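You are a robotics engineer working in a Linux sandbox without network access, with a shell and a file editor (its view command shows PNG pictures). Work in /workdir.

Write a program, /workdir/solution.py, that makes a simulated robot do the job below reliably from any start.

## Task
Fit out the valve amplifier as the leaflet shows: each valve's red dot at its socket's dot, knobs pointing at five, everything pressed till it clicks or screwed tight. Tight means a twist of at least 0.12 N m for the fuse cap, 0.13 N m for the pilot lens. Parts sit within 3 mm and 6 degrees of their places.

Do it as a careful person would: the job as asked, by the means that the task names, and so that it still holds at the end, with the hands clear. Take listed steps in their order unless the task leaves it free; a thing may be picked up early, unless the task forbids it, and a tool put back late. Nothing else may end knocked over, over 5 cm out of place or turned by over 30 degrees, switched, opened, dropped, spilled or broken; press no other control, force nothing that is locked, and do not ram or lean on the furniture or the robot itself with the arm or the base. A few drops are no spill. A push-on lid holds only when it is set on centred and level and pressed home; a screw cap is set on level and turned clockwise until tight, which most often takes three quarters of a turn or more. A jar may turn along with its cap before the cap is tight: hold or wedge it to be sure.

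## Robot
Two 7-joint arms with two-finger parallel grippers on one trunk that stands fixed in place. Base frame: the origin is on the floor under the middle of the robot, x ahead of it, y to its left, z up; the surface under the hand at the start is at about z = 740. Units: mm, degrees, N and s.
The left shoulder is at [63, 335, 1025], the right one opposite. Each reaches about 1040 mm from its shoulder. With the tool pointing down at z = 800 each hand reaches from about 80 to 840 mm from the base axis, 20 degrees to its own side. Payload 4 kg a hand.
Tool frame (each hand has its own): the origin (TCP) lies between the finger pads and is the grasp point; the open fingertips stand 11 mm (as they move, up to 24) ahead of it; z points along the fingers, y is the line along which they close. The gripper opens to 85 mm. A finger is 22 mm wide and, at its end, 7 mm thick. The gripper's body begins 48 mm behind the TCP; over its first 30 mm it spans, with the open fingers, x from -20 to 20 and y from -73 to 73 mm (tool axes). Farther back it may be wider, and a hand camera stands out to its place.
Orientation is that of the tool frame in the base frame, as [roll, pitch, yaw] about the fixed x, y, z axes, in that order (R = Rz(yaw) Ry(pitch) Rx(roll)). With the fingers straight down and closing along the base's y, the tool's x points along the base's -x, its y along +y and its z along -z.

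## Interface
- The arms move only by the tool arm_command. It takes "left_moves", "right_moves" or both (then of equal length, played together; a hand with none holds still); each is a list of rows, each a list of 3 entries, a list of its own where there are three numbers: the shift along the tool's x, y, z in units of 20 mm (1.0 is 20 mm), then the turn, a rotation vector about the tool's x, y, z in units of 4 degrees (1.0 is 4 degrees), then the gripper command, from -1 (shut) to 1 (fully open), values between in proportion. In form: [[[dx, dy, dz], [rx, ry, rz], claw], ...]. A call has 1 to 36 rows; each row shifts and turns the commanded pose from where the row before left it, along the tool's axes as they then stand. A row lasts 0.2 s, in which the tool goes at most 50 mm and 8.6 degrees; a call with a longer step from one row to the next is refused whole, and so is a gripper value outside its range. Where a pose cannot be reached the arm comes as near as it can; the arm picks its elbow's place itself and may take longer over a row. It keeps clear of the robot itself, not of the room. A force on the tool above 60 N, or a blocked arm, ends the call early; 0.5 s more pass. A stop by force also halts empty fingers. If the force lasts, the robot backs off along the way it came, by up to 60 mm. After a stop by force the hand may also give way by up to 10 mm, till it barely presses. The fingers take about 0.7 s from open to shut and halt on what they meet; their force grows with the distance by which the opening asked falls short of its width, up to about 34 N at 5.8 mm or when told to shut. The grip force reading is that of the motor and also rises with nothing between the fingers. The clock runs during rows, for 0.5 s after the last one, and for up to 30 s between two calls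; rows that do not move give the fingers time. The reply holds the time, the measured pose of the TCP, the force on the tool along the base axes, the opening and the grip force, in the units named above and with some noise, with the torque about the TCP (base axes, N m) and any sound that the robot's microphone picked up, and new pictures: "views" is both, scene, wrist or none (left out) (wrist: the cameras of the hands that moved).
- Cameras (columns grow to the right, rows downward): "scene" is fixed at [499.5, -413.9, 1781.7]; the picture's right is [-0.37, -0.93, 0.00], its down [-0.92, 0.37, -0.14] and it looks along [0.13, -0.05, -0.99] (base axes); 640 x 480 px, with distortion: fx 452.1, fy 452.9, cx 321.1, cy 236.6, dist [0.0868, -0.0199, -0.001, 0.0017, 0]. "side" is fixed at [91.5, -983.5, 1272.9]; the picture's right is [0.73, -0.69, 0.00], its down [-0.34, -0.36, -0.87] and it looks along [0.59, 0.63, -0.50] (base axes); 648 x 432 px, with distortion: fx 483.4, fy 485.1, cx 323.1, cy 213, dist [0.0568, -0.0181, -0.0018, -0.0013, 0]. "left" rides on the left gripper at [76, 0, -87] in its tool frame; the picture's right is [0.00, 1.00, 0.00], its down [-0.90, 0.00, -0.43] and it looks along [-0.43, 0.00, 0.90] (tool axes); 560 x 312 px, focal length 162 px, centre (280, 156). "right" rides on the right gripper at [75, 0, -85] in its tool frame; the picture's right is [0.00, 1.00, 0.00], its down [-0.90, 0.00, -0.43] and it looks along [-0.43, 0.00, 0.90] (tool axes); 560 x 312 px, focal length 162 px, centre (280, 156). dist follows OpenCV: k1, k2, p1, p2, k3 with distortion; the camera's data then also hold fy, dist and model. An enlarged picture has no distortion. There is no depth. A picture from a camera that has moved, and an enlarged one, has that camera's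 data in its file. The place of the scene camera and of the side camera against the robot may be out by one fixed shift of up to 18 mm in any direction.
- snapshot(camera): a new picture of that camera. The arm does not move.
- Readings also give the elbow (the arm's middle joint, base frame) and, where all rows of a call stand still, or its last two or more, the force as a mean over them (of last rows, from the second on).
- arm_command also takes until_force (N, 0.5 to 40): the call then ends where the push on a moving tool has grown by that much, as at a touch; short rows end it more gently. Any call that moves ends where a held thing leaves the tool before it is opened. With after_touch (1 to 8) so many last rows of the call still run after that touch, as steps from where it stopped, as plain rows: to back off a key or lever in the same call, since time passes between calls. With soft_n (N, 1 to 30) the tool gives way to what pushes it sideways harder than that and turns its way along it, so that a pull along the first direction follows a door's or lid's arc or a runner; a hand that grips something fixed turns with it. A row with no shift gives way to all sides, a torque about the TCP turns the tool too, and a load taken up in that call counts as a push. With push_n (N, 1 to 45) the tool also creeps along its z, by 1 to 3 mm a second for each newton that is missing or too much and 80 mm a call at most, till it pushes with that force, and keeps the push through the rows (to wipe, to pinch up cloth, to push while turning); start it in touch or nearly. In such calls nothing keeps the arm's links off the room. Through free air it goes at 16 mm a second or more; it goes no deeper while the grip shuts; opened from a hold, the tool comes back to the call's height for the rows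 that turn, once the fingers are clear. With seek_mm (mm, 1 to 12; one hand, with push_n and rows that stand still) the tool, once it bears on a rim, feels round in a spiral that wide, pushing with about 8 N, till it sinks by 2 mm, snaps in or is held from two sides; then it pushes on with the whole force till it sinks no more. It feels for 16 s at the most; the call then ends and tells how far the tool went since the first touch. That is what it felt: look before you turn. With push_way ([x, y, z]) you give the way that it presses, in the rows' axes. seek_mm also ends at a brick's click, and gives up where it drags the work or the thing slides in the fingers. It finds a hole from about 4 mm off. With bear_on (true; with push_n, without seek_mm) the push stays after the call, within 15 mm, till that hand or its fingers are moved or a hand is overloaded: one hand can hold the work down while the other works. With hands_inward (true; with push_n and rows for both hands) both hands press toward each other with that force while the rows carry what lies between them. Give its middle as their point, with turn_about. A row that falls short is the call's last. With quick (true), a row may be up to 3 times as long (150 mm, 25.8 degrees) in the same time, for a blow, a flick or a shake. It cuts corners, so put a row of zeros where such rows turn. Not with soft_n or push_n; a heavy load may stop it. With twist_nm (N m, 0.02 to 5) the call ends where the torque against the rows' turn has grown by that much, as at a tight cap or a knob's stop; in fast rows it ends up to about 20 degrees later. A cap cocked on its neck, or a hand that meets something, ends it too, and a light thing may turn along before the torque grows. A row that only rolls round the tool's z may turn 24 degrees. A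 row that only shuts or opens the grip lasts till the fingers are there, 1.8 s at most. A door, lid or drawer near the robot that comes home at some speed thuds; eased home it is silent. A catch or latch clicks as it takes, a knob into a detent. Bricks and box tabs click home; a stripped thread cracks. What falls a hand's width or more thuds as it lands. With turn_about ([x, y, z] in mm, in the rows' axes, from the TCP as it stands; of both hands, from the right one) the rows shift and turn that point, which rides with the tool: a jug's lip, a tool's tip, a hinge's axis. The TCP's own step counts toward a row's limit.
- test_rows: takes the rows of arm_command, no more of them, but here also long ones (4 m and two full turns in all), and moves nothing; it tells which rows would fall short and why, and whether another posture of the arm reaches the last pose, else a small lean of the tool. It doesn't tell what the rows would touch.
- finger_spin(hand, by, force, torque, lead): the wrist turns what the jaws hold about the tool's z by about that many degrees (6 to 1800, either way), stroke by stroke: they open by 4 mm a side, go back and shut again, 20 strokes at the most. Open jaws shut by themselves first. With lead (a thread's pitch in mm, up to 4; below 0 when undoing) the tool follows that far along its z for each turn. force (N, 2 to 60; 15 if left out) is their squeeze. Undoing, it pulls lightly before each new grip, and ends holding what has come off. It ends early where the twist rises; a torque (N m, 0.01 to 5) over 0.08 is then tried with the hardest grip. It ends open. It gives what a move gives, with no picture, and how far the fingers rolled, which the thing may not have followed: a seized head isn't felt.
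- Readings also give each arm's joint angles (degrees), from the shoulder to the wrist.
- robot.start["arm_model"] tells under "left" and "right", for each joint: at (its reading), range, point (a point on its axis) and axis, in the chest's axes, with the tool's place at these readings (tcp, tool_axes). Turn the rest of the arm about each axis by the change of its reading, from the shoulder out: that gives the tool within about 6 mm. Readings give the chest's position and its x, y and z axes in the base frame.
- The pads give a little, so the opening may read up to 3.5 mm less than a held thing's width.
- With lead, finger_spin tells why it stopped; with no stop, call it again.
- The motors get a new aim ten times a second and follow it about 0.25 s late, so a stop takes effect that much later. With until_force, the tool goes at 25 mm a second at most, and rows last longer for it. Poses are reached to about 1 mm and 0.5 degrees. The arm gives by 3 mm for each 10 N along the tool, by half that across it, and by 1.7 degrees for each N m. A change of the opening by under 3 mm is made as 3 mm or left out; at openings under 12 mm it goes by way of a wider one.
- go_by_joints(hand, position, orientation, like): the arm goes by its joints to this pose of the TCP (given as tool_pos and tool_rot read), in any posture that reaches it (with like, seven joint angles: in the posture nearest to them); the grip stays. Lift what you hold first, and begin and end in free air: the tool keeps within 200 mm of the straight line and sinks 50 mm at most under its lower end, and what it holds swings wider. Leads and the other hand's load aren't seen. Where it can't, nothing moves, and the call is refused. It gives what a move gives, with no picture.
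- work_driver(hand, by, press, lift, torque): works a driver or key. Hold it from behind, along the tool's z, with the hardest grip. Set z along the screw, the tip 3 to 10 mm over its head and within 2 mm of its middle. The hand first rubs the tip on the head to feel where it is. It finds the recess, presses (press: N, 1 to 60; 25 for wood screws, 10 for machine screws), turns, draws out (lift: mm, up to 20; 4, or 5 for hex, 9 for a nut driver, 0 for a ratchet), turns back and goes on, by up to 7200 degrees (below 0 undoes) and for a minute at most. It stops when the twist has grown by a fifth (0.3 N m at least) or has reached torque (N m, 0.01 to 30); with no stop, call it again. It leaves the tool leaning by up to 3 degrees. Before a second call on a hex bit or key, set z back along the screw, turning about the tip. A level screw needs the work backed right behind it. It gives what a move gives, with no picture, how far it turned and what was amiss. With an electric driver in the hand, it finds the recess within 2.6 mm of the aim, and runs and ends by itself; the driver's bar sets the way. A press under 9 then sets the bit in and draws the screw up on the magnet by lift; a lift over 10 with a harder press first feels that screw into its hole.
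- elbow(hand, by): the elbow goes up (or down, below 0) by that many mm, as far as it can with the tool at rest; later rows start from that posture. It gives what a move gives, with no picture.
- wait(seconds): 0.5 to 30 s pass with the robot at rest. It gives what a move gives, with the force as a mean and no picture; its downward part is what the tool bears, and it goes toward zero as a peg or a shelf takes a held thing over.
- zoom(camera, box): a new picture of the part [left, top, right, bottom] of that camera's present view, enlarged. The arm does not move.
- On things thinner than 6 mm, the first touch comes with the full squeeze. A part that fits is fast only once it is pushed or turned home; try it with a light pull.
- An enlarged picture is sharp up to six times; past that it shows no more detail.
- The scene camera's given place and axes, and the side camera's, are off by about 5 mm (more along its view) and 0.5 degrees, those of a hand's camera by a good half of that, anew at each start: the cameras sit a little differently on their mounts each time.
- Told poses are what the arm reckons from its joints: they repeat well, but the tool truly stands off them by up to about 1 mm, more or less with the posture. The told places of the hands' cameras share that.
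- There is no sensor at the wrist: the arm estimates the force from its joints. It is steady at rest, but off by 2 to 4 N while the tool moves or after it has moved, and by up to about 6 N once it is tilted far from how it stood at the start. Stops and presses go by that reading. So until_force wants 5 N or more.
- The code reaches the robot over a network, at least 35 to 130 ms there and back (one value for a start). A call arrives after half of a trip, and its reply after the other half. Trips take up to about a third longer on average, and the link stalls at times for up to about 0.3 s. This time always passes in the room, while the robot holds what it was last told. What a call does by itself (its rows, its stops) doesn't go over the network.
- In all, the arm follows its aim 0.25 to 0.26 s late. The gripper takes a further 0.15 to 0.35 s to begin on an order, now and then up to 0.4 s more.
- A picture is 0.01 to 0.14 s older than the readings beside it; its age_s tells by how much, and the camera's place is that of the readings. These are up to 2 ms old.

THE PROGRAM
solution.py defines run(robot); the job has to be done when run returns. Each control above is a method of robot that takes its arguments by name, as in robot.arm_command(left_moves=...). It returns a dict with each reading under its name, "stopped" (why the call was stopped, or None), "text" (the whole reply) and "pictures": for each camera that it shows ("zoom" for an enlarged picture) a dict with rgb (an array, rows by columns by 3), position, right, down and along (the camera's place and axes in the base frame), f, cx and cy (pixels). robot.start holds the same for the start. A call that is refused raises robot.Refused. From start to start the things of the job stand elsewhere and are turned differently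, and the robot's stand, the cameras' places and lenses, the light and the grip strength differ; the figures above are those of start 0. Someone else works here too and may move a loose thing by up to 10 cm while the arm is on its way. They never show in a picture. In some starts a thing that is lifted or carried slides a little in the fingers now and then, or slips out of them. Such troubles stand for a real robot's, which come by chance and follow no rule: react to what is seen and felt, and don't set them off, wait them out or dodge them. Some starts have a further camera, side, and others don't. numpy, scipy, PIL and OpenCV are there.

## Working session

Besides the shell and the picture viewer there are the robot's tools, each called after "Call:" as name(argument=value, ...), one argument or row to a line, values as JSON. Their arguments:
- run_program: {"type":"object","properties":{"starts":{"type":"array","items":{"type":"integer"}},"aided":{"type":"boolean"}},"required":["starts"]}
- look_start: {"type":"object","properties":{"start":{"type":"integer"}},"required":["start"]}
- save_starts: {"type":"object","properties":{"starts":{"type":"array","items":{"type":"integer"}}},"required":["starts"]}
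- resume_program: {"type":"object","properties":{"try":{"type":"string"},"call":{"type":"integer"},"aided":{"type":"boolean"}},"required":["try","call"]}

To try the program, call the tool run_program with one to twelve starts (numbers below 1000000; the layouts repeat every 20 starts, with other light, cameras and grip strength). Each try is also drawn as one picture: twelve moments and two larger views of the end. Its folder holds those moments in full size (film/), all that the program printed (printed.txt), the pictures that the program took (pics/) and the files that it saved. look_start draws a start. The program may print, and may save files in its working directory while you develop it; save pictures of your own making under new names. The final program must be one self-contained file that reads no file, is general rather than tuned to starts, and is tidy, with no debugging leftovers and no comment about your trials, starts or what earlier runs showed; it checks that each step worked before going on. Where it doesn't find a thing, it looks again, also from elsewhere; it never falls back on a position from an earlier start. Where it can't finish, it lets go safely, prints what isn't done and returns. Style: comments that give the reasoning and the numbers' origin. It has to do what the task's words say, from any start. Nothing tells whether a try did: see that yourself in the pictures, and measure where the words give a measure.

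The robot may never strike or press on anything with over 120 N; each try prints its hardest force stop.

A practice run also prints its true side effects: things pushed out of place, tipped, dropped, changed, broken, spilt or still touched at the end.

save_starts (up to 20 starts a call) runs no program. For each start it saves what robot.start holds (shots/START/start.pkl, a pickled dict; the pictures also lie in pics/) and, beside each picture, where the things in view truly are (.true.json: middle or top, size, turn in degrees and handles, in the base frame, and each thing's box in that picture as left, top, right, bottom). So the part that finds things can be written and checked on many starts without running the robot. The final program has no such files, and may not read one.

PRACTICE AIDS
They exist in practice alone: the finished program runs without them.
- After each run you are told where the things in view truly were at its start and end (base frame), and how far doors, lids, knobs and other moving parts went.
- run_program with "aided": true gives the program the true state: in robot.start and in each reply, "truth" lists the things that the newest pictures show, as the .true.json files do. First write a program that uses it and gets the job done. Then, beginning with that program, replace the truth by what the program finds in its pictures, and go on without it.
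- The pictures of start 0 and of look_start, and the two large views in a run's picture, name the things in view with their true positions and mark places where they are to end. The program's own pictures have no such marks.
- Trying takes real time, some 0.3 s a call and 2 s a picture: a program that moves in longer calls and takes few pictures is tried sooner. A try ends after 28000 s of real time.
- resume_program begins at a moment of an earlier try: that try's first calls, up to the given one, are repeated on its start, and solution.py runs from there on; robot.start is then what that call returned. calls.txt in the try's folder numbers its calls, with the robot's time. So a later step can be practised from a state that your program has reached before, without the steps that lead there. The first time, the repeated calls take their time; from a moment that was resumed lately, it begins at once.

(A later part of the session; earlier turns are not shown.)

```bash
cd /workdir; for r in 055_start234 052_start226; do grep -B12 "! put_down the power" runs/$r/log.txt | grep "restage\|INHAND\|MOVED\|arm_co\|elbow" | sed 's/  */ /g' | cut -c1-190; done; echo; grep -h -A4 "INHAND \(power\|rect\)" runs/05[25]*/log.txt | grep -B1 -A3 "until_force': 5" | grep "INHAND\|until_force': 5\|MOVED" | sed 's/  */ /g; s/array//; s/stopped in row.*//' | cut -c1-150 | head -80
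```

```text
 173 149 elbow {'hand': 'right', 'by': 300} [ 405.3 -105.5 803.9] F [-0.6 2.7 0.7] w 85.3 ['right hand out of reach, approached as far as the arm can: row 1']
 178 155 elbow {'hand': 'right', 'by': 300} [ 510.8 -172.9 811.9] F [-1.6 0.1 -1.4] w 53.1 ['right hand out of reach, approached as far as the arm can: row 1']
 180 157 arm_co {'until_force': 8} [ 510.2 -173.7 770.5] F [0.2 0.9 2.4] w 53.1 []
 185 160 elbow {'hand': 'right', 'by': 300} [ 430.5 -489.6 853.6] F [0.2 2.4 0.2] w 31.6 ['right hand out of reach, approached as far as the arm can: row 1']
 190 165 INHAND power valve A [-150.1 62.1 -0. ] w 31.6 [(array([-1.3, 0.1, 0.9]), 52.0, 1)] yaw -150
 191 166 arm_co {'until_force': 5} [ 407.8 -588.2 801.3] F [2.1 5.2 2.3] w 31.6 ['stopped in row 17 (right hand): the force on the tool changed by as much as was asked; the commanded pose no
 197 174 elbow {'hand': 'right', 'by': 300} [ 260.4 -664.5 888.7] F [ 0.2 0.4 -1.8] w 85.3 ['right hand out of reach, approached as far as the arm can: row 1']
 231 201 elbow {'hand': 'right', 'by': 300} [ 250.6 -700.2 803.9] F [ 0.6 2.6 -1.3] w 85.3 ['right hand out of reach, approached as far as the arm can: row 1']
 236 206 elbow {'hand': 'right', 'by': 300} [ 449.6 -577.8 820.2] F [0.8 1.1 0. ] w 85.3 ['right hand out of reach, approached as far as the arm can: row 1']
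 239 211 elbow {'hand': 'right', 'by': 300} [ 351.1 -793.2 814.7] F [-1.2 0.2 -1.2] w 85.3 ['right hand out of reach, approached as far as the arm can: row 1']
 253 216 arm_co {'until_force': 8} [ 364.2 -708.5 770.5] F [ 1. -0.4 0.3] w 53.1 []
 257 219 elbow {'hand': 'right', 'by': 300} [ 398.7 -612.9 853.6] F [-0.2 1.6 2.1] w 31.6 ['right hand out of reach, approached as far as the arm can: row 1']
 259 222 INHAND power valve A [-149.7 62.2 -0.1] w 31.6 [(array([-0.6, 0.2, -0.1]), 99.0, 1)] yaw -150
 260 223 arm_co {'until_force': 5} [ 407.8 -588.3 802.5] F [1.3 3.8 2. ] w 31.6 ['stopped in row 17 (right hand): the force on the tool changed by as much as was asked; the commanded pose no
 266 231 elbow {'hand': 'right', 'by': 300} [ 241.7 -594.8 888.9] F [ 0.9 1.5 -1.2] w 85.3 ['right hand out of reach, approached as far as the arm can: row 1']
 172 159 > restage power valve [ 517.7 -112.4 758.2] L68 s1.12 [T [ 0.3 1.4 -2.2] y-17.0 t92] ([-13.8 0. 62.2], A[ 0. 62. 0.], 33.00, 53.00)
 182 171 arm_co {'until_force': 8} [ 522.5 -100.9 771.5] F [-1.7 -0.1 0.7] w 53.2 []
 188 174 MOVED power valve [472.0, -498.0, 837.0] 108.0 22 -> [469.0, -510.0, 838.0] 103.0 20
 189 175 elbow {'hand': 'right', 'by': 300} [ 470.9 -499.8 853.8] F [-0.2 0.7 -2.1] w 31.7 ['right hand out of reach, approached as far as the arm can: row 1']
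 193 180 INHAND power valve A [-149.7 62.2 0.2] w 31.7 [(array([-1.2, -0.5, 0.2]), 54.0, 1)] yaw -150
 194 181 arm_co {'until_force': 5} [ 455.9 -613.3 801.7] F [-0.5 -1.3 -1.7] w 31.7 ['stopped in row 19 (right hand): the force on the tool changed by as much as was asked; the commanded pose
 199 188 elbow {'hand': 'right', 'by': 300} [ 310.6 -690.1 888.7] F [ 0.1 -0.6 -2.5] w 85.1 ['right hand out of reach, approached as far as the arm can: row 1']

 168 136 INHAND rectifier valve A [-150.1 62.1 0.2] w 28.8 [(([-0.9, 0. , 1.3]), 30.0, 1)] yaw -165
 170 137 arm_co {'until_force': 5} [ 461.3 -560.7 793.8] F [ 1.5 4.6 -0.3] w 28.8 ['
 227 198 INHAND power valve A [-150.3 62. 0.1] w 31.5 [(([-0.4, 0.3, 1. ]), 51.0, 1)] yaw -150
 229 199 arm_co {'until_force': 5} [ 456.8 -564.5 801.6] F [ 2.4 4.5 -1.1] w 31.5 ['
 154 149 INHAND rectifier valve A [60.1 80.1 -0.2] w 28.8 [(([-0.4, 0.8, 0.9]), -98.0, 1)] yaw 60
 156 150 arm_co {'until_force': 5} [ 362.8 -657.9 790. ] F [-2.3 -3.7 -0.4] w 28.8 ['
 226 235 INHAND power valve A [-135.1 62.1 0. ] w 31.6 [(([-0.2, -0.6, 0.8]), 69.0, 1)] yaw -135
 227 236 arm_co {'until_force': 5} [ 530. -534.3 801.4] F [-0.2 1.7 0. ] w 31.6 ['
 149 133 INHAND rectifier valve A [-134.9 70.1 -0.2] w 33.2 [(([-0.9, -0. , 0.2]), 66.0, 2)] yaw -135
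 151 134 arm_co {'until_force': 5} [ 457.2 -607.7 771.6] F [ 0.7 -0.5 -1.1] w 33.2 ['
 193 180 INHAND power valve A [-149.7 62.2 0.2] w 31.7 [(([-1.2, -0.5, 0.2]), 54.0, 1)] yaw -150
 194 181 arm_co {'until_force': 5} [ 455.9 -613.3 801.7] F [-0.5 -1.3 -1.7] w 31.7 ['
 255 232 INHAND power valve A [-150. 62. -0.2] w 31.9 [(([-0.4, -0.3, 0.3]), 98.0, 1)] yaw -150
 257 233 arm_co {'until_force': 5} [ 457.1 -613.6 802. ] F [ 0.4 -1. -0.6] w 31.9 ['
 319 287 INHAND power valve A [-135.2 70.1 -0.2] w 31.7 [(([-1. , -0.5, -0.2]), 53.0, 1)] yaw -150
 321 288 arm_co {'until_force': 5} [ 456.9 -608.8 802.4] F [-0.8 -0.5 0. ] w 31.7 ['
 176 157 INHAND power valve A [-134.9 54.2 0.1] w 31.6 [(([-0.9, -0.8, -0.4]), 69.0, 0)] yaw -135
 178 158 arm_co {'until_force': 5} [ 428.4 -561. 804.4] F [-1.3 0.3 -2. ] w 31.6 ['
 212 194 INHAND power valve A [59.8 80.2 -0.1] w 31.6 [(([0.8, 0.5, 0.7]), -97.0, 1)] yaw 60
 213 195 arm_co {'until_force': 5} [ 461.5 -608. 810. ] F [ 1.1 -0.9 2.8] w 31.6 ['
 189 173 INHAND rectifier valve A [-135. 79.9 0.1] w 28.4 [(([-0.9, -0.2, 1.5]), -12.0, 1)] yaw -135
 190 174 arm_co {'until_force': 5} [ 430.3 -585. 789.8] F [ 0. -1.7 -0.1] w 28.4 ['
 235 225 INHAND power valve A [-150. 62.1 0. ] w 31.6 [(([-0.2, -0.6, 1.3]), 52.0, 1)] yaw -150
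 236 226 arm_co {'until_force': 5} [ 432.2 -588.5 801.1] F [-1.6 0.8 -2.2] w 31.6 ['
 287 275 INHAND power valve A [-135.1 80. -0.2] w 31.6 [(([-1.6, -0.9, 1.9]), -25.0, 1)] yaw -135
 289 276 arm_co {'until_force': 5} [ 429.6 -585.9 796. ] F [-1. -0.6 1.5] w 31.6 ['
 180 157 INHAND rectifier valve A [75.2 70.1 0. ] w 32.4 [(([0.2, 1.2, 0.9]), -21.0, 2)] yaw 60
 182 158 arm_co {'until_force': 5} [ 439.1 -590.2 768.3] F [5.9 0.6 3.9] w 32.4 ['
 232 206 INHAND power valve A [-150. 62.1 0.2] w 31.7 [(([-0.1, -0.5, 1.5]), 54.0, 1)] yaw -150
 234 207 arm_co {'until_force': 5} [ 456.6 -563. 801.5] F [-2.7 0.4 0.8] w 31.7 ['
 271 249 INHAND power valve A [-134.7 80.2 -0.1] w 31.2 [(([ 0.2, -0.1, 1.3]), -113.0, 1)] yaw -135
 273 250 arm_co {'until_force': 5} [ 454.8 -559. 809.8] F [-2.7 -0.4 1.6] w 31.2 ['
 160 129 INHAND rectifier valve A [-105.4 13.4 0.1] w 28.8 [(([ 0.1, 0.8, -0.3]), 164.0, 94)] yaw -104
 161 130 arm_co {'until_force': 5} [ 397.2 -560.5 774.8] F [-0.9 -0.6 0.3] w 28.8 ['
 176 150 INHAND rectifier valve A [89.6 62.1 -0.2] w 28.8 [(([-0.5, 0.2, 1.1]), -159.0, 1)] yaw 90
 178 151 arm_co {'until_force': 5} [ 444.5 -558.8 793.2] F [-0.6 1.9 -1.6] w 28.8 ['
 227 207 INHAND power valve A [-134.8 70.1 0. ] w 31.7 [(([ 0.2, -0.7, 1.1]), 82.0, 1)] yaw -120
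 229 208 arm_co {'until_force': 5} [ 456.8 -532.8 801.3] F [-3.4 0.9 2.1] w 31.7 ['
 179 163 INHAND power valve A [-149.9 61.8 -0. ] w 31.7 [(([-2.5, -1.1, 1.6]), 52.0, 0)] yaw -150
 181 164 arm_co {'until_force': 5} [ 405.8 -589.7 800.5] F [-1.9 -1.4 1.5] w 31.7 ['
 218 203 INHAND power valve A [74.8 69.9 -0.1] w 31.3 [(([1. , 2.7, 1.3]), -94.0, 0)] yaw 60
 220 204 arm_co {'until_force': 5} [ 390. -612.8 800.4] F [ 1.7 -1.2 2.8] w 31.3 ['
 190 165 INHAND power valve A [-150.1 62.1 -0. ] w 31.6 [(([-1.3, 0.1, 0.9]), 52.0, 1)] yaw -150
 191 166 arm_co {'until_force': 5} [ 407.8 -588.2 801.3] F [2.1 5.2 2.3] w 31.6 ['
 259 222 INHAND power valve A [-149.7 62.2 -0.1] w 31.6 [(([-0.6, 0.2, -0.1]), 99.0, 1)] yaw -150
 260 223 arm_co {'until_force': 5} [ 407.8 -588.3 802.5] F [1.3 3.8 2. ] w 31.6 ['
 341 283 INHAND power valve A [-149.7 62.1 -0.3] w 31.6 [(([-0.5, -0.4, 0.6]), -83.0, 1)] yaw -150
 343 284 arm_co {'until_force': 5} [ 407. -588.4 802.1] F [-0.8 1.7 3. ] w 31.6 ['
 441 390 INHAND power valve A [-120. 79.8 -0.1] w 31.3 [(([-0.9, -0.1, 1.1]), 90.0, 1)] yaw -120
 444 391 arm_co {'until_force': 5} [ 502.6 -483. 810.9] F [0.2 3.4 3.7] w 31.3 ['
 210 185 INHAND power valve A [ 90. -62. 0.1] w 31.6 [(([ 0.3, -1.3, 0.6]), 112.0, 1)] yaw -90
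 212 186 arm_co {'until_force': 5} [ 418.7 -532.2 802. ] F [-0.6 -0.3 1.6] w 31.6 ['
```

```bash
cd /workdir; ls; wc -l src/*; cat mk.sh; cat dev/resume.txt
```

```text
b.sh
dev
exp
fallback1.py
hs.sh
lg.sh
mk.sh
mont.py
pics
rect.py
rl.sh
runs
shots
sl.sh
solution.py
src
src_bak1
start0
v
    16 src/00_head.py
    65 src/10_base.py
   161 src/20_shapes.py
    55 src/25_parts.py
   205 src/30_pictures.py
   300 src/40_bench.py
    50 src/45_relief.py
   155 src/50_arm.py
   148 src/55_holds.py
   312 src/60_looking.py
   221 src/70_moving.py
   276 src/80_fitting.py
    19 src/90_run.py
  1983 total
#!/bin/bash
# solution.py = src/*.py ; with arguments, exp/ARG.py are appended (dev hooks / experiments)
cd /workdir
python3 - "$@" <<'PY'
import glob,sys
parts=[open(f).read().strip('\n') for f in sorted(glob.glob('src/*.py'))]
text='\n\n\n'.join(parts)+'\n'
open('dev/prog.py','w').write(text)
for a in sys.argv[1:]: text+='\n\n'+open(f'exp/{a}.py').read()
open('solution.py','w').write(text)
import runpy; assert 'run' in runpy.run_path('solution.py') or print('no run') or 1
PY
047_start213 113
```

```bash
cd /workdir; cat src/00_head.py src/10_base.py src/20_shapes.py src/25_parts.py
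```

```text
"""Fits out the valve amplifier with the right arm, in the leaflet's order.

Every thing is a small model of convex solids. The same models are matched to the hand camera's
pictures, tell what hides what, and make a height map that the hand is kept above.
Units: mm, degrees, N.
"""
import collections
import contextlib
import functools
import itertools

import cv2
import numpy as np
from scipy import ndimage
from scipy.optimize import least_squares
from scipy.spatial.transform import Rotation
UP = np.array([0.0, 0.0, 1.0])


class Trouble(Exception):
    """A step did not work; the caller looks again and tries once more."""

    def __init__(self, text, *lost):
        super().__init__(text)
        self.lost = lost  # the things that may no longer be where they were


def vec(*values):
    return np.array(values, float)


def unit(v):
    return v / (np.linalg.norm(v, axis=-1, keepdims=True) + 1e-12)


def ramp(x, low, high):
    return np.clip((x - low) / (high - low), 0, 1)


def turn(axis, degrees):
    return Rotation.from_rotvec(unit(np.asarray(axis, float)) * np.radians(degrees)).as_matrix()


def level(azimuth):
    """The level unit vector (or vectors) with this azimuth."""
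    a = np.radians(azimuth)
    return np.stack([np.cos(a), np.sin(a), 0 * a], -1)


def azimuth_of(v):
    return np.degrees(np.arctan2(v[1], v[0]))


def wrap(degrees, about=0.0):
    return (degrees - about + 180) % 360 - 180 + about


def angle_between(a, b):
    return np.degrees(np.arccos(np.clip(unit(a) @ unit(b), -1, 1)))


def grid(*ranges):
    """All combinations of the given values, one to a row."""
    return np.stack(np.meshgrid(*ranges, indexing="ij"), -1).reshape(-1, len(ranges)).astype(float)


def attitude(heading, pitch=0.0, roll=0.0):
    """The tool's axes. With pitch and roll zero the fingers point down and the camera is on the
    side of `heading`. Pitch swings the fingers toward that side and keeps the closing line level;
    roll tips the closing line."""
    angles = np.stack(np.broadcast_arrays(heading, roll, np.negative(pitch)), -1)
    turnings = Rotation.from_euler("ZXY", angles.reshape(-1, 3), degrees=True).as_matrix()
    return turnings.reshape(*angles.shape, 3) * [1, -1, -1]


def angles_of(axes):
    """Heading, pitch and roll: the inverse of attitude()."""
    heading = azimuth_of(axes[:, 1]) + 90
    roll = -np.degrees(np.arcsin(np.clip(axes[2, 1], -1, 1)))
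    fingers = (turn(UP, heading) @ turn([1, 0, 0], roll)).T @ axes[:, 2]
    return vec(wrap(heading), np.degrees(np.arctan2(fingers[0], -fingers[2])), roll)
# ---------------------------------------------------------------- shapes

COLOURS = ("grey", "smoky", "bright", "pale", "black", "white", "red", "green", "brown", "pine", "gold", "glint")
SHINY = ("grey", "smoky", "bright", "pale", "black", "brown")  # seen at a slant, these only mirror or let through what is around them


def spread(length, step):
    """Fractions at the middles of equal pieces of about `step`."""
    n = max(1, round(length / step))
    return (np.arange(n) + 0.5) / n


class Solid:
    """A convex stack of polygons, with sample points on its skin and its edges. The colours are
    those of the bottom, of each band and of the top; None where the look can't be foretold."""

    def __init__(self, rings, colours, step, clear=False):
        self.corners, self.colours, self.clear = np.concatenate(rings), colours, clear
        n = len(rings[0])
        lid = unit(rings[-1].mean(0) - rings[0].mean(0))
        # The bottom and the top are bands that shrink to a point.
        rings = [0 * rings[0] + rings[0].mean(0), *rings, 0 * rings[-1] + rings[-1].mean(0)]
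        normals, offsets, skin, edges = [], [], [], []
        for band, (low, high) in enumerate(zip(rings, rings[1:])):
            low2, high2 = np.roll(low, -1, 0), np.roll(high, -1, 0)
            cap = band in (0, len(colours) - 1)
            normals.append(np.tile(lid if band else -lid, (n, 1)) if cap else unit(np.cross(high2 - low, high - low2)))
            offsets.append(np.sum(normals[-1] * low, 1))
            rise = spread(np.linalg.norm(high - low, axis=1).mean(), step)[:, None]
            for i in range(n):
                face, up = band * n + i, high[i] - low[i]
                across = spread(max(np.linalg.norm(low2[i] - low[i]), np.linalg.norm(high2[i] - high[i])), step)
                da, db = (low2[i] - low[i]) / len(across), (high2[i] - high[i]) / len(across)
                for s in across * len(across):
                    a, b = low[i] + s * da, high[i] + s * db
                    area = np.linalg.norm(np.cross(da + rise * (db - da), b - a), axis=1) / len(rise)
                    skin.append(np.c_[a + rise * (b - a), area, 0 * area + face, 0 * area + band])
                    edges += [[*a, *da, face, face - n]] if band else []
                edges += [] if cap else [[*(low[i] + t * up), *up / len(rise), face, band * n + (i - 1) % n] for t in rise]
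        self.normals, self.offsets = np.concatenate(normals), np.concatenate(offsets)
        self.skin, self.edges = np.concatenate(skin), np.array(edges)
        self.faces = self.edges[:, 6:].astype(int)
        self.sharp = np.prod(self.normals[self.faces], 1).sum(1) < 0.8
        self.planes = np.c_[self.normals, self.offsets][n - 1:1 - n]

    def crossing(self, points, ways):
        """Where the lines point + t * way enter and leave; they miss where that is out of order."""
        slope = ways @ self.planes[:, :3].T
        t = (self.planes[:, 3] - points @ self.planes[:, :3].T) / np.where(np.abs(slope) < 1e-9, 1e-9, slope)
        return np.where(slope <= -1e-9, t, -1e9).max(1), np.where(slope > -1e-9, t, 1e9).min(1)


def lathe(outline, colours, at=(0, 0), clear=False):
    """A round solid from (height, radius) pairs."""
    rings = [level(np.arange(20) * 18.0) * radius + [*at, height] for height, radius in outline]
    return Solid(rings, colours, np.clip(outline[0][1] / 3.5, 1.5, 8), clear)


def drum(low, high, radius, side=None, top=None, bottom=None, **how):
    return lathe([(low, radius), (high, radius)], (bottom, side, top), **how)


def prism(polygon, zs, side=None, top=None, step=8.0):
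    return Solid([np.c_[polygon, [z] * len(polygon)] for z in zs], (None, side, top), step)


def block(xs, ys, zs, side=None, top=None, step=8.0):
    (x0, x1), (y0, y1) = sorted(xs), sorted(ys)
    return prism([(x0, y0), (x1, y0), (x1, y1), (x0, y1)], zs, side, top, step)


class Shape:
    """Solids in a frame of their own: the origin is the middle of the foot, z the upright axis."""

    def __init__(self, name, *solids, turned=True, droop=0.0, dot=None):
        self.name, self.solids = name, solids
        self.turned = turned  # it looks the same from all round
        self.droop = droop  # lying, its top end is lower by this angle
        self.dot = dot  # radius and height of a valve's red dot on its side
        corners = np.concatenate([s.corners for s in solids])
        self.length = corners[:, 2].max()
        self.radius = np.linalg.norm(corners[:, :2], axis=1).max()
        self.size = np.linalg.norm(corners - UP * self.length / 2, axis=1).max()
        self.hull = np.concatenate([s.edges[:, :3] for s in solids] + [s.skin[:, :3] for s in solids])

    def hides(self, points, eye, own=False):
        ways = unit(eye - points)
        hidden = np.zeros(len(points), bool)
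        for solid in self.solids:
            if not (own and solid.clear):
                enter, leave = solid.crossing(points, ways)
                hidden |= (leave > np.maximum(enter, 0) + 1.5) & (enter < np.linalg.norm(eye - points, axis=1))
        return hidden

    def seen_from(self, eye):
        """The skin (point, colour, weight) and the edges (point, way across, weight) in sight. A
        band weighs as the root of its apparent area, so that small marks have a say too."""
        skin, edges = [np.zeros((0, 5))], []
        for solid in self.solids:
            slant = np.sum(solid.normals[solid.skin[:, 4].astype(int)] * unit(eye - solid.skin[:, :3]), 1)
            for band, colour in enumerate(solid.colours):
                area = solid.skin[:, 3] * slant * (ramp(slant, 0.45, 0.8) if colour in SHINY else 1)
                chosen = np.flatnonzero((solid.skin[:, 5] == band) & (area > 0)) if colour else []
                if len(chosen):
                    chosen = chosen[~self.hides(solid.skin[chosen, :3], eye, True)]
                    weight = area[chosen] / np.sqrt(area[chosen].sum() + 20)
                    skin.append(np.c_[solid.skin[chosen, :3], np.full(len(chosen), COLOURS.index(colour)), weight])
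            one, other = (solid.normals @ eye > solid.offsets)[solid.faces].T
            shown = solid.edges[(one != other) | (one & solid.sharp & (not solid.clear))]
            across = np.cross(shown[:, 3:6], unit(eye - shown[:, :3]))
            edges.append(np.c_[shown[:, :3], unit(across), np.linalg.norm(across, axis=1)])
        edges = np.concatenate(edges)
        return np.concatenate(skin), edges[~self.hides(edges[:, :3], eye, True)]


class Thing:
    """A shape at a place. The x axis points to a valve's dot, or along a knob's pointer."""

    def __init__(self, shape, foot, axes):
        self.shape, self.foot, self.axes = shape, foot, axes
        self.score, self.checked = 0.0, False  # how well it matches, and whether that was seen from close by
        self.upset = False  # it has fallen or been knocked, and may rest any way up

    @property
    def middle(self):
        return self.at(UP * self.shape.length / 2)

    @property
    def top(self):
        return self.at(UP * self.shape.length)

    @property
    def standing(self):
        return self.axes[2, 2] > 0.7

    @property
    def inverted(self):
        return self.axes[2, 2] < -0.7

    @property
    def yaw(self):
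        return azimuth_of(self.axes[:, 0])

    def at(self, local):
        return self.foot + local @ self.axes.T

    def local(self, points):
        return (points - self.foot) @ self.axes

    def moved(self, shift, turning=np.eye(3)):
        return Thing(self.shape, self.middle + shift + turning @ (self.foot - self.middle), turning @ self.axes)

    def contains(self, points):
        return any((self.local(points) @ s.planes[:, :3].T < s.planes[:, 3]).all(1).any() for s in self.shape.solids)

    def hides(self, points, eye):
        ways = unit(points - eye)
        near = np.linalg.norm(np.cross(ways, self.middle - eye), axis=1) < self.shape.size
        if near.any():
            near[near] = self.shape.hides(self.local(points[near]), self.local(eye))
        return near
# ---------------------------------------------------------------- the kit
# Sizes were measured on enlarged pictures of the parts, to about half a millimetre.


def valve(name, base, radius, length, micas, droop, dot):
    """Pins and base, clear glass, gold rods up to the grey anode between two mica discs, a mirrored dome."""
    start, shoulder = base[-1].corners[:, 2].max(), length - 0.55 * radius
    dome = [(shoulder + 0.55 * radius * np.sin(a), radius * np.cos(a)) for a in (0, 0.45, 0.9, 1.35)]
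    return Shape(name, *base, drum(start, shoulder, radius, clear=True), drum(start + 1, micas[0] - 1.5, 2.8, "gold"),
                 drum(*micas, 0.68 * radius, "smoky"), *[drum(h - 0.5, h + 0.5, radius - 2.2, "glint") for h in micas],
                 lathe(dome, (None, None, "grey", "bright", "grey")), droop=droop, dot=dot)


RECTIFIER = valve("rectifier valve", [drum(0, 12, 9.5), drum(12, 31, 16.5, "brown")], 14.5, 86, (41.5, 70.5), 3.5, (16.5, 22))
POWER = valve("power valve", [drum(0, 12, 9.5), drum(12, 31, 16.5, "black")], 15.5, 100, (41.5, 83.5), 2, (16.5, 22))
PREAMP = valve("preamp valve", [drum(0, 7, 6.2, bottom="smoky")], 10.5, 56, (16.8, 44.3), 1, (10.5, 28.8))
CAN = Shape("shield can", drum(0, 56, 14.5, "bright", "bright", "black"))
BULB = Shape("pilot bulb", drum(0, 10, 4.4),
             lathe([(10, 4.4), (15, 5.3), (20, 5.2), (23.5, 3.7), (25, 1.5)], (None, *["white"] * 5)))
FUSE = Shape("fuse", drum(0, 6, 3.1, "bright", None, "pale"), drum(6, 26, 3, clear=True), drum(26, 32, 3.1, "bright", "pale"))
LENS = Shape("pilot lens", drum(0, 12, 9.5, "grey"), lathe([(12, 9.5), (25, 9.5), (29, 5.5)], (None, *["green"] * 3)))
CAP = Shape("fuse cap", drum(0, 20.5, 9.7, "black", "black", "black"))
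KNOB = Shape("knob", drum(0, 13, 11.1, "red", "red", "red"),
             prism([(-13.6, -5), (-2.5, -5.75), (17.5, -1.2), (17.5, 1.2), (-2.5, 5.75), (-13.6, 5)], (13, 21), "red", "red", 2),
             block((0, 16.4), (-0.9, 0.9), (21, 21.2), None, "white", 1.5), turned=False)
RACK = Shape("valve rack", block((-91, 91), (-56, 56), (0, 22), None, "pine"), turned=False)
STAND = Shape("rail stand", block((-40.5, 40.5), (-63, 63), (0, 20), None, "pine"), turned=False)
FUSE_BLOCK = Shape("fuse block", block((-48.5, 48.5), (-20, 20), (0, 16), None, "pine", 5), turned=False)


def rod(start, end):
    """A piece of a rail's chromed tube, in its x-z plane."""
    ring = level(np.arange(20) * 18.0) @ turn([0, 1, 0], np.degrees(np.arctan2(end[0] - start[0], end[1] - start[1]))).T * 4
    return Solid([ring + (x, 0, z) for x, z in (start, end)], (None, "bright", None), 3)


# A rail's x axis lies along its bar. Its bends have a radius of 16.
ARCH = [(-48, 120), (-45.9, 128), (-40, 133.9), (-32, 136), (32, 136), (40, 133.9), (45.9, 128), (48, 120)]
RAIL = Shape("guard rail", *[drum(0, 120, 4, "bright", at=(x, 0)) for x in (-48, 48)],
             *map(rod, ARCH, ARCH[1:]), turned=False)

PLATE = 53.5  # the chassis plate above the bench
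# Places on the plate, from its middle: x to the rear, y to the left.
OCTAL_SOCKETS = [(55, 47), (55, -4), (55, -55)]
NOVAL_SOCKETS = [(-6, 20), (-6, -32), (-6, -84)]
SOCKET_DOTS = np.array([(x - 25.5, y, 0) for x, y in OCTAL_SOCKETS] + [(x - 20, y, 0) for x, y in NOVAL_SOCKETS])
FUSE_HOLDER, PILOT_HOLDER = (-12, 100), (-62, 100)
SHAFTS = [(-65, 30), (-65, -35), (-65, -100)]
RAIL_PLACES = [(0, -167), (0, 167)]  # the far one first, or the near one would be in its way
CHASSIS = Shape("chassis", block((-95, 95), (-180, 180), (-PLATE, 0), step=40),
                block((27, 88), (82, 154), (0, 62), step=40), block((30, 88), (-154, -92), (0, 56), step=40),
                *[drum(0, 12.8, 16.5, at=p) for p in OCTAL_SOCKETS], *[drum(0, 14.3, 12, at=p) for p in NOVAL_SOCKETS],
                drum(0, 8, 11, at=FUSE_HOLDER), drum(0, 8.5, 11, at=PILOT_HOLDER), *[drum(0, 15, 5, at=p) for p in SHAFTS])
# The ledge behind the chassis and the leaflet on it, in the chassis' frame.
LEDGE = Shape("ledge", block((128, 250), (-700, 700), (-PLATE, 30), step=200), block((145, 250), (-230, 220), (30, 200), step=200))
```

```bash
cd /workdir; cat src/50_arm.py src/55_holds.py
```

```text
# ---------------------------------------------------------------- the arm


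def fingertip(width):
    """How far the fingertips stand ahead of the TCP: they swing on links 57 mm long."""
    return np.sqrt(57.15 ** 2 - (width / 2 - 5.5) ** 2) - 32.5


@functools.lru_cache(None)
def fingers(width):
    tip, solids = fingertip(width), []
    for side in (-1, 1):
        for half, thickness, back in ((11, 8, (0, 18)), (11, 11, (18, 28)), (12, 14, (28, 38)), (19.5, 14, (38, 62)),
                                      (13.5, 23, (40, 45)), (13.5, 31, (45, 62))):
            solids.append(block((-half, half), (side * width / 2, side * (width / 2 + thickness)),
                                (tip - back[1], tip - back[0]), step=3 if half < 13 else 6))
    return Shape("fingers", *solids)


# The gripper's body, the wrist and the camera, in the tool's frame.
BODY = Shape("hand", block((-20, 20), (-66, 66), (-95, -48)), drum(-360, -78, 47), block((40, 100), (-26, 26), (-115, -72)))


@functools.lru_cache(None)
def hand_points(*widths):
    return np.concatenate([BODY.hull[::3]] + [fingers(round(w)).hull for w in widths])


class Arm:
    """The right arm. Rows are steps from the pose last asked for, so that pose is kept in `aim`."""

    def __init__(self, robot):
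        self.robot, self.camera, self.clicked = robot, Camera(), False
        self.shunned = []  # poses at which a grip has failed
        self.read(robot.start)
        self.aim, self.opening = (self.position, self.axes), self.width
        self.first = Picture(robot.start["pictures"]["right"], self.camera)
        self.eye, self.eye_axes = (self.first.eye - self.position) @ self.axes, self.axes.T @ self.first.axes
        model, chest = robot.start["arm_model"]["right"], np.array(robot.start["chest position"])
        base, shoulder, _, elbow, _, wrist, _ = np.array(model["point"])
        shoulder = vec(*base[:2], shoulder[2])
        self.shoulder = chest + shoulder @ np.array(robot.start["chest axes"])
        self.nimble = self.shoulder + vec(450, -150, -50)  # here the joints are in the middle of their ranges
        self.links = np.linalg.norm([elbow - shoulder, wrist - elbow, model["tcp"] - wrist], axis=1)

    def read(self, reply):
        self.position = np.array(reply["right_tool_pos"], float)
        self.axes = Rotation.from_euler("xyz", reply["right_tool_rot"], degrees=True).as_matrix()
        self.width, self.force = reply["right_width"], np.array(reply["right_force"])
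        self.stopped, self.clock, self.elbow = reply["stopped"] or "", reply["clock"], np.array(reply["right_elbow"])
        self.clicked |= "heard: snap" in reply["text"]
        return reply

    def wrist_joints(self, positions, axes):
        """Reach to spare, and about the last three joints' angles with the elbow up."""
        upper, fore, hand = self.links
        fingers_way = axes[..., 2]
        line = positions - hand * fingers_way - self.shoulder
        distance = np.linalg.norm(line, axis=-1, keepdims=True)
        side = unit(np.cross(UP, line))
        bend = np.arccos(np.clip((distance ** 2 + fore ** 2 - upper ** 2) / (2 * distance * fore), -1, 1))
        forearm = unit(line) * np.cos(bend) + np.cross(side, unit(line)) * np.sin(bend)
        hinge = unit(np.cross(forearm, fingers_way))

        def angle(a, b, about):
            return np.degrees(np.arctan2(np.sum(np.cross(a, b) * about, -1), np.sum(a * b, -1)))

        spare = np.minimum(upper + fore - distance[..., 0], distance[..., 0] - 270)
        return spare, angle(side, hinge, -forearm), angle(forearm, fingers_way, hinge), angle(hinge, -axes[..., 1], -fingers_way)

    def reaches(self, positions, axes, slack=1.0):
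        """The limits are 175, 117 and 175 degrees; the arm picks its elbow itself, hence the margins."""
        spare, q5, q6, q7 = self.wrist_joints(positions, axes)
        return (spare > 5 * slack) & (np.abs(q5) < 125 - 15 * slack) & (q6 > 18 + 8 * slack) & (q6 < 116 - 4 * slack) & (np.abs(q7) < 170 - 15 * slack)

    def send(self, rows, **options):
        claw = float(np.clip(self.opening / 42.5 - 1, -1, 1))
        self.read(self.robot.arm_command(right_moves=[[*row, claw] for row in rows], views="none", **options))
        if self.stopped or "push_n" in options:
            self.aim = self.position, self.axes

    def rest(self, rows=1, **options):
        self.send([[[0, 0, 0], [0, 0, 0]]] * rows, **options)

    def follow(self, poses, step=40.0, **options):
        """Goes through the poses in straight lines. Returns False if a stop ended that early."""
        rows, (position, axes) = [], self.aim
        for goal, goal_axes in poses:
            turning = Rotation.from_matrix(axes.T @ goal_axes).as_rotvec()
            n = int(max(np.linalg.norm(goal - position) / step, np.degrees(np.linalg.norm(turning)) / 8.4)) + 1
            for _ in range(n):
                rows.append([(axes.T @ (goal - position) / n / 20).tolist(), (np.degrees(turning) / n / 4).tolist()])
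                axes = axes @ Rotation.from_rotvec(turning / n).as_matrix()
            position = goal
        rows += [[[0, 0, 0], [0, 0, 0]]] * 2  # the arm is still creeping half a second after its last step
        for first in range(0, len(rows), 36):
            self.send(rows[first:first + 36], **options)
            if self.stopped:
                return False
        # The joints stick by up to 0.7 mm either way, so a reading corrects the aim only in part.
        error = Rotation.from_matrix(self.axes @ axes.T).as_rotvec()
        share = 0.3 if np.linalg.norm(self.position - position) < 4 and np.linalg.norm(error) < 0.04 else 1.0
        self.aim = position + share * (self.position - position), Rotation.from_rotvec(share * error).as_matrix() @ axes
        return True

    def go(self, position, axes=None, step=40.0, **options):
        """A short straight move that has to arrive."""
        if not self.follow([(position, self.aim[1] if axes is None else axes)], step, **options):
            raise Trouble(self.stopped)

    def traverse(self, poses):
        """A long way that has to be gone to its end. The arm moves its joints as little as it can, so
        its elbow drifts out and down toward the boxes on the side bench, fastest with the hand tilted
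        by 40 degrees or more. It is raised again at the end, and between short stretches of that kind."""
        first = 0
        for last, (_, axes) in enumerate(poses, 1):
            if last == len(poses) or last - first >= 4 and angle_between(axes[:, 2], -UP) > 40:
                if not self.follow(poses[first:last], 45):
                    raise Trouble(self.stopped)
                first, line = last, self.position - self.links[2] * self.axes[:, 2] - self.shoulder
                if angle_between(np.cross(line, self.elbow - self.shoulder), np.cross(line, UP)) > 30:
                    self.read(self.robot.elbow(hand="right", by=300))
                    self.aim = self.position, self.axes

    def by_joints(self, position, axes):
        """Goes to the pose in a fresh posture, when rows have led a joint to its limit."""
        line, (_, q5, q6, q7) = position - self.shoulder, self.wrist_joints(position, axes)
        try:
            self.read(self.robot.go_by_joints(
                hand="right", position=position.tolist(), orientation=Rotation.from_matrix(axes).as_euler("xyz", degrees=True).tolist(),
                like=[float(q) for q in (azimuth_of(line), 45, 0, 70, q5, q6, q7)]))
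        except self.robot.Refused as refusal:
            raise Trouble(str(refusal)) from refusal
        self.aim = self.position, self.axes

    def feel(self, position, force=6.0):
        """Creeps toward the position; tells whether it touched something on the way."""
        return not self.follow([(position, self.aim[1])], 2.0, until_force=force)

    def press(self, force, rows=10, **options):
        """Pushes straight down, giving way sideways so that the part finds its own line."""
        self.rest(rows, push_n=force, push_way=(self.axes.T @ -UP).tolist(), **options)

    def grip(self, opening):
        self.opening = opening
        self.rest()

    def picture(self, point=None, across=170.0):
        """An enlarged picture that is `across` mm high at the point."""
        seen = ((point - self.position) @ self.axes - self.eye) @ self.eye_axes
        scale, whole = self.first.f / max(seen[2], 1), vec(*self.first.rgb.shape[1::-1])
        half = whole / 2 * np.clip(across * scale / whole[1], 1 / 6, 1)
        middle = np.clip(self.first.centre + scale * seen[:2], half, whole - half)
        reply = self.robot.zoom(camera="right", box=[*(middle - half).tolist(), *(middle + half).tolist()])
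        return Picture(reply["pictures"]["zoom"], self.camera, Thing(fingers(round(self.width)), self.position, self.axes))
# ---------------------------------------------------------------- ways to hold a part

# width: between the pads. depths: of the fingertips below the top, the best first. home: the
# foot's height over the plate when fitted. entry: how much higher it may first touch something.
# loose: how much higher it may rest when it is in its hole. push: the force that takes it
# home. ending: how one knows that it is there.
Handling = collections.namedtuple("Handling", "width depths home entry loose push ending")
HANDLING = {
    RECTIFIER: Handling(29, (34, 28, 22), 1.8, 12, 9, 30, "click"),
    POWER: Handling(31, (34, 28, 22), 1.8, 12, 9, 30, "click"),
    PREAMP: Handling(21, (28, 22, 17), 1.5, 14, 6, 22, "click"),
    CAN: Handling(29, (26, 20), 4.5, 54, 1.5, 22, "click"),
    KNOB: Handling(12, (9, 7), 4, 12, 2, 18, "click"),
    BULB: Handling(10.5, (11, 9), 0, 10, 1, 10, "depth"),
    FUSE: Handling(6.3, (8, 6), -11.5, 21, 11, 8, "depth"),
    CAP: Handling(19.5, (11,), 3.2, 19, 4, 6, "tight"),
    LENS: Handling(19, (18, 15), 3, 23, 6, 6, "tight"),
    RAIL: Handling(9.5, (19,), -19.5, 21, 19, 20, "depth"),  # its bar feels square: 8 mm over flats, 11 over corners
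}
GAPS = (3.5, 6, 10)  # between each open finger and the part

# The tool's pose in the part's frame, the width between the pads, and the opening on the way there.
Hold = collections.namedtuple("Hold", "position axes width opening")


def way_in(axes):
    """The steepest direction, upward, that leaves the part midway between the fingers."""
    return unit(UP - axes[..., 1] * axes[..., 2:, 1])


def rate_poses(positions, axes, width, arm, relief):
    """For each tool pose: what it costs to grip or let go there (infinite where the hand can't be),
    and the best opening."""
    costs, openings = np.full(positions.shape[:-1], np.inf), np.zeros(positions.shape[:-1])
    trial = arm.reaches(positions, axes) & arm.reaches(positions + 60 * UP, axes, 0.5) & (axes[..., 2, 2] < 0)
    trial[trial] = relief.room(hand_points(width), positions[trial], axes[trial]) > 0
    rise = 30 - relief.gaps(hand_points(width + 20), positions[trial], axes[trial], 10)  # on the way there
    trial[trial] = arm.reaches(positions[trial] + np.outer(rise, UP), axes[trial], 0)
    for gap in GAPS:
        points, room = hand_points(width, width + 2 * gap), np.zeros(trial.shape)
        room[trial] = relief.room(points, positions[trial], axes[trial])
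        tilted = (room > 0) & (np.abs(axes[..., 2, 1]) > 0.1)
        room[tilted] = np.minimum(room[tilted], relief.room(points, positions[tilted] + 25 * way_in(axes[tilted]), axes[tilted]))
        # Things are placed to about a millimetre, so the first few millimetres of room count most.
        cost = 10 / np.maximum(room, 1e-9) + 8 / gap
        better = (room > 0) & (cost < costs)
        costs[better], openings[better] = cost[better], width + 2 * gap
        trial &= room > 0
    for position, shunned_axes in arm.shunned:
        costs += 6 * (np.linalg.norm(positions - position, axis=-1) < 8) * (np.sum(axes * shunned_axes, (-2, -1)) > 2.9)
    return costs + np.abs(arm.wrist_joints(positions, axes)[3]) / 150, openings


class Holds:
    """A table of holds. The fingers' middle line runs through `points`, and the tips reach `past` them."""

    def __init__(self, width, axes, points, past, costs):
        self.width, self.axes, self.costs = width, axes, costs
        self.positions = points - axes[..., 2] * (fingertip(width) - past)[..., None]

    def rate(self, part, arm, relief):
        return rate_poses(part.at(self.positions), part.axes @ self.axes, self.width, arm, relief)

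    def best(self, costs, openings):
        """The least cost, with the holds' own added, and its hold."""
        costs = costs + self.costs
        i = np.unravel_index(costs.argmin(), costs.shape)
        return costs[i], Hold(self.positions[i], self.axes[i], self.width, openings[i])


@functools.lru_cache(None)
def top_holds(shape):
    """Holds of a standing part, a row for each heading. The closing line stays level, or the pads
    would tilt the part. A valve feels eight-sided, with a corner at its dot, and turns in the
    fingers unless it is held by two flats. A part that is screwed has to be on the tool's axis."""
    if shape is RAIL:
        return rail_holds()
    how = HANDLING[shape]
    headings = np.arange(22.5, 360, 45) if shape.dot else np.arange(0, 360, 15) if shape.turned else vec(0, 180)
    pitch, depth = grid((0, 8, -8, 12, -12, 16, -16, 20, -20, 26, -26, 34, -34, 44, -44), how.depths).T
    past = np.minimum(10, 0.4 * depth)
    return Holds(how.width, attitude(headings[:, None], pitch), np.outer(shape.length - depth + past, UP), past, np.abs(pitch) / 12 + (max(how.depths) - depth) / 10)


def sets_down(shape, hold, down):
    """Whether the hand, in this hold, stays above the bench when the part's direction `down` points down."""
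    under = 0 if down[2] < -0.7 else shape.length if down[2] > 0.7 else shape.hull[:, 1].max()
    points = hand_points(hold.width, hold.width + 20)
    lowest = hold.position @ down + (points @ (hold.axes.T @ down) - 0.06 * np.minimum(points[:, 2], 0)).max()  # it may be 3 degrees off
    return lowest < under - 1.5 and abs(hold.axes[:, 1] @ down) < 0.1


def underside(hold):
    """The direction across the part that points down when it is laid down from this hold."""
    return level(azimuth_of(hold.axes[:, 2]))


@functools.lru_cache(None)
def side_holds(shape, down):
    """Holds across a part that lies with its azimuth `down` toward the bench, or stands on its head
    (None). Pitch counts from its top. Those that let it be stood up at once cost least, then those
    that let it be laid down. A knob may be caught by its skirt or by its pointer."""
    width, length = 31 if shape is KNOB else round(2 * shape.radius, 1), shape.length
    spins, pitches = (range(0, 360, 20), (126, 135, 145, 160, 180)) if down is None else (down + vec(0, 15, -15, 30, -30), (45, 54, 62, 70, 80, 90, 105, 120, 135))
    spin, flip, pitch, share, past = grid(spins, (0, 180), pitches, (0.3, 0.42, 0.55, 0.68, 0.8), (8, 5, 2.5, 0.5, -2, -4.5, -7, -9.5)[:8 if length < 35 else 4]).T
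    axes = attitude(spin + flip, np.where(flip, -pitch, pitch))
    # Only a corner of the pads, 22 mm wide, reaches round a thin part. They cover its axis between these two marks.
    sine, cosine, lean = np.sin(np.radians(pitch)) + 1e-9, np.abs(np.cos(np.radians(pitch))) + 1e-9, np.where(pitch < 90, 1, -1)
    near, far, deep = np.maximum(-past / cosine, -11 / sine), np.minimum(11 / sine, 16), past * sine + 11 * cosine
    heights = share * length - lean * (near + far) / 2
    beyond = np.where(pitch < 90, length - heights, heights) * cosine + shape.radius * sine + past - fingertip(width)  # toward the palm
    on_skirt = share * length - (far - near) / 2 < (9 if shape is KNOB else length)
    fits = (deep > 0.4) & (beyond < 44) & on_skirt
    costs = np.abs(pitch - 65) / 20 + 6 * np.abs(share - 0.55) + np.minimum(np.exp(1 - past / 2.5), 2.5) + 1 / np.maximum(deep, 0.4)
    costs += 0 if down is None else np.abs(spin - down) / 15
    holds = Holds(width, axes[fits], np.outer(heights[fits], UP), past[fits], costs[fits])
    for i, hold in enumerate(Hold(*pose, width, 0) for pose in zip(holds.positions, holds.axes)):
        holds.costs[i] += 0 if sets_down(shape, hold, -UP) else 6 if sets_down(shape, hold, underside(hold)) else 12
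    return holds


@functools.lru_cache(None)
def end_holds(shape, down):
    """Holds of a lying part by its two ends, for one that has no room beside it. The pads, 22 mm
    wide, may be off its middle."""
    flip, lean, off, past = grid((1, -1), (0, 10, -10, 20, -20, 32, -32, 45, -45), (0, 3, -3, 6, -6), (6, 3, 0.8)).T
    closing, way = np.outer(flip, UP), level(down + lean)
    points = level(down + lean + 90) * off[:, None] + UP * shape.length / 2
    return Holds(shape.length, np.stack([np.cross(closing, way), closing, way], -1), points, past, 7 + np.abs(lean) / 20 + np.abs(off) / 3 + 3 / past)


@functools.lru_cache(None)
def rail_holds():
    """Holds of a rail by the middle of its bar, a row for each lean along it. The stand is so far off
    that the hand may have to lean across the bar as well; the first column doesn't."""
    flip, pitch = grid((0, 180), (10, 18, 26, 34)).T
    roll = np.array(sorted(range(-30, 31, 2), key=abs))
    axes = attitude(flip[:, None], pitch[:, None], roll)
    return Holds(HANDLING[RAIL].width, axes, UP * 136 + 0 * axes[..., 2], np.full(axes.shape[:2], 15.0), pitch[:, None] / 20 + np.abs(roll) / 4)


def holds_for(part):
    if part.standing:
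        return [top_holds(part.shape)]
    if part.inverted:
        return [side_holds(part.shape, None)]
    down = round(azimuth_of(-part.axes[2]))
    return [side_holds(part.shape, down)] + ([end_holds(part.shape, down)] if part.shape.length < 65 else [])
```

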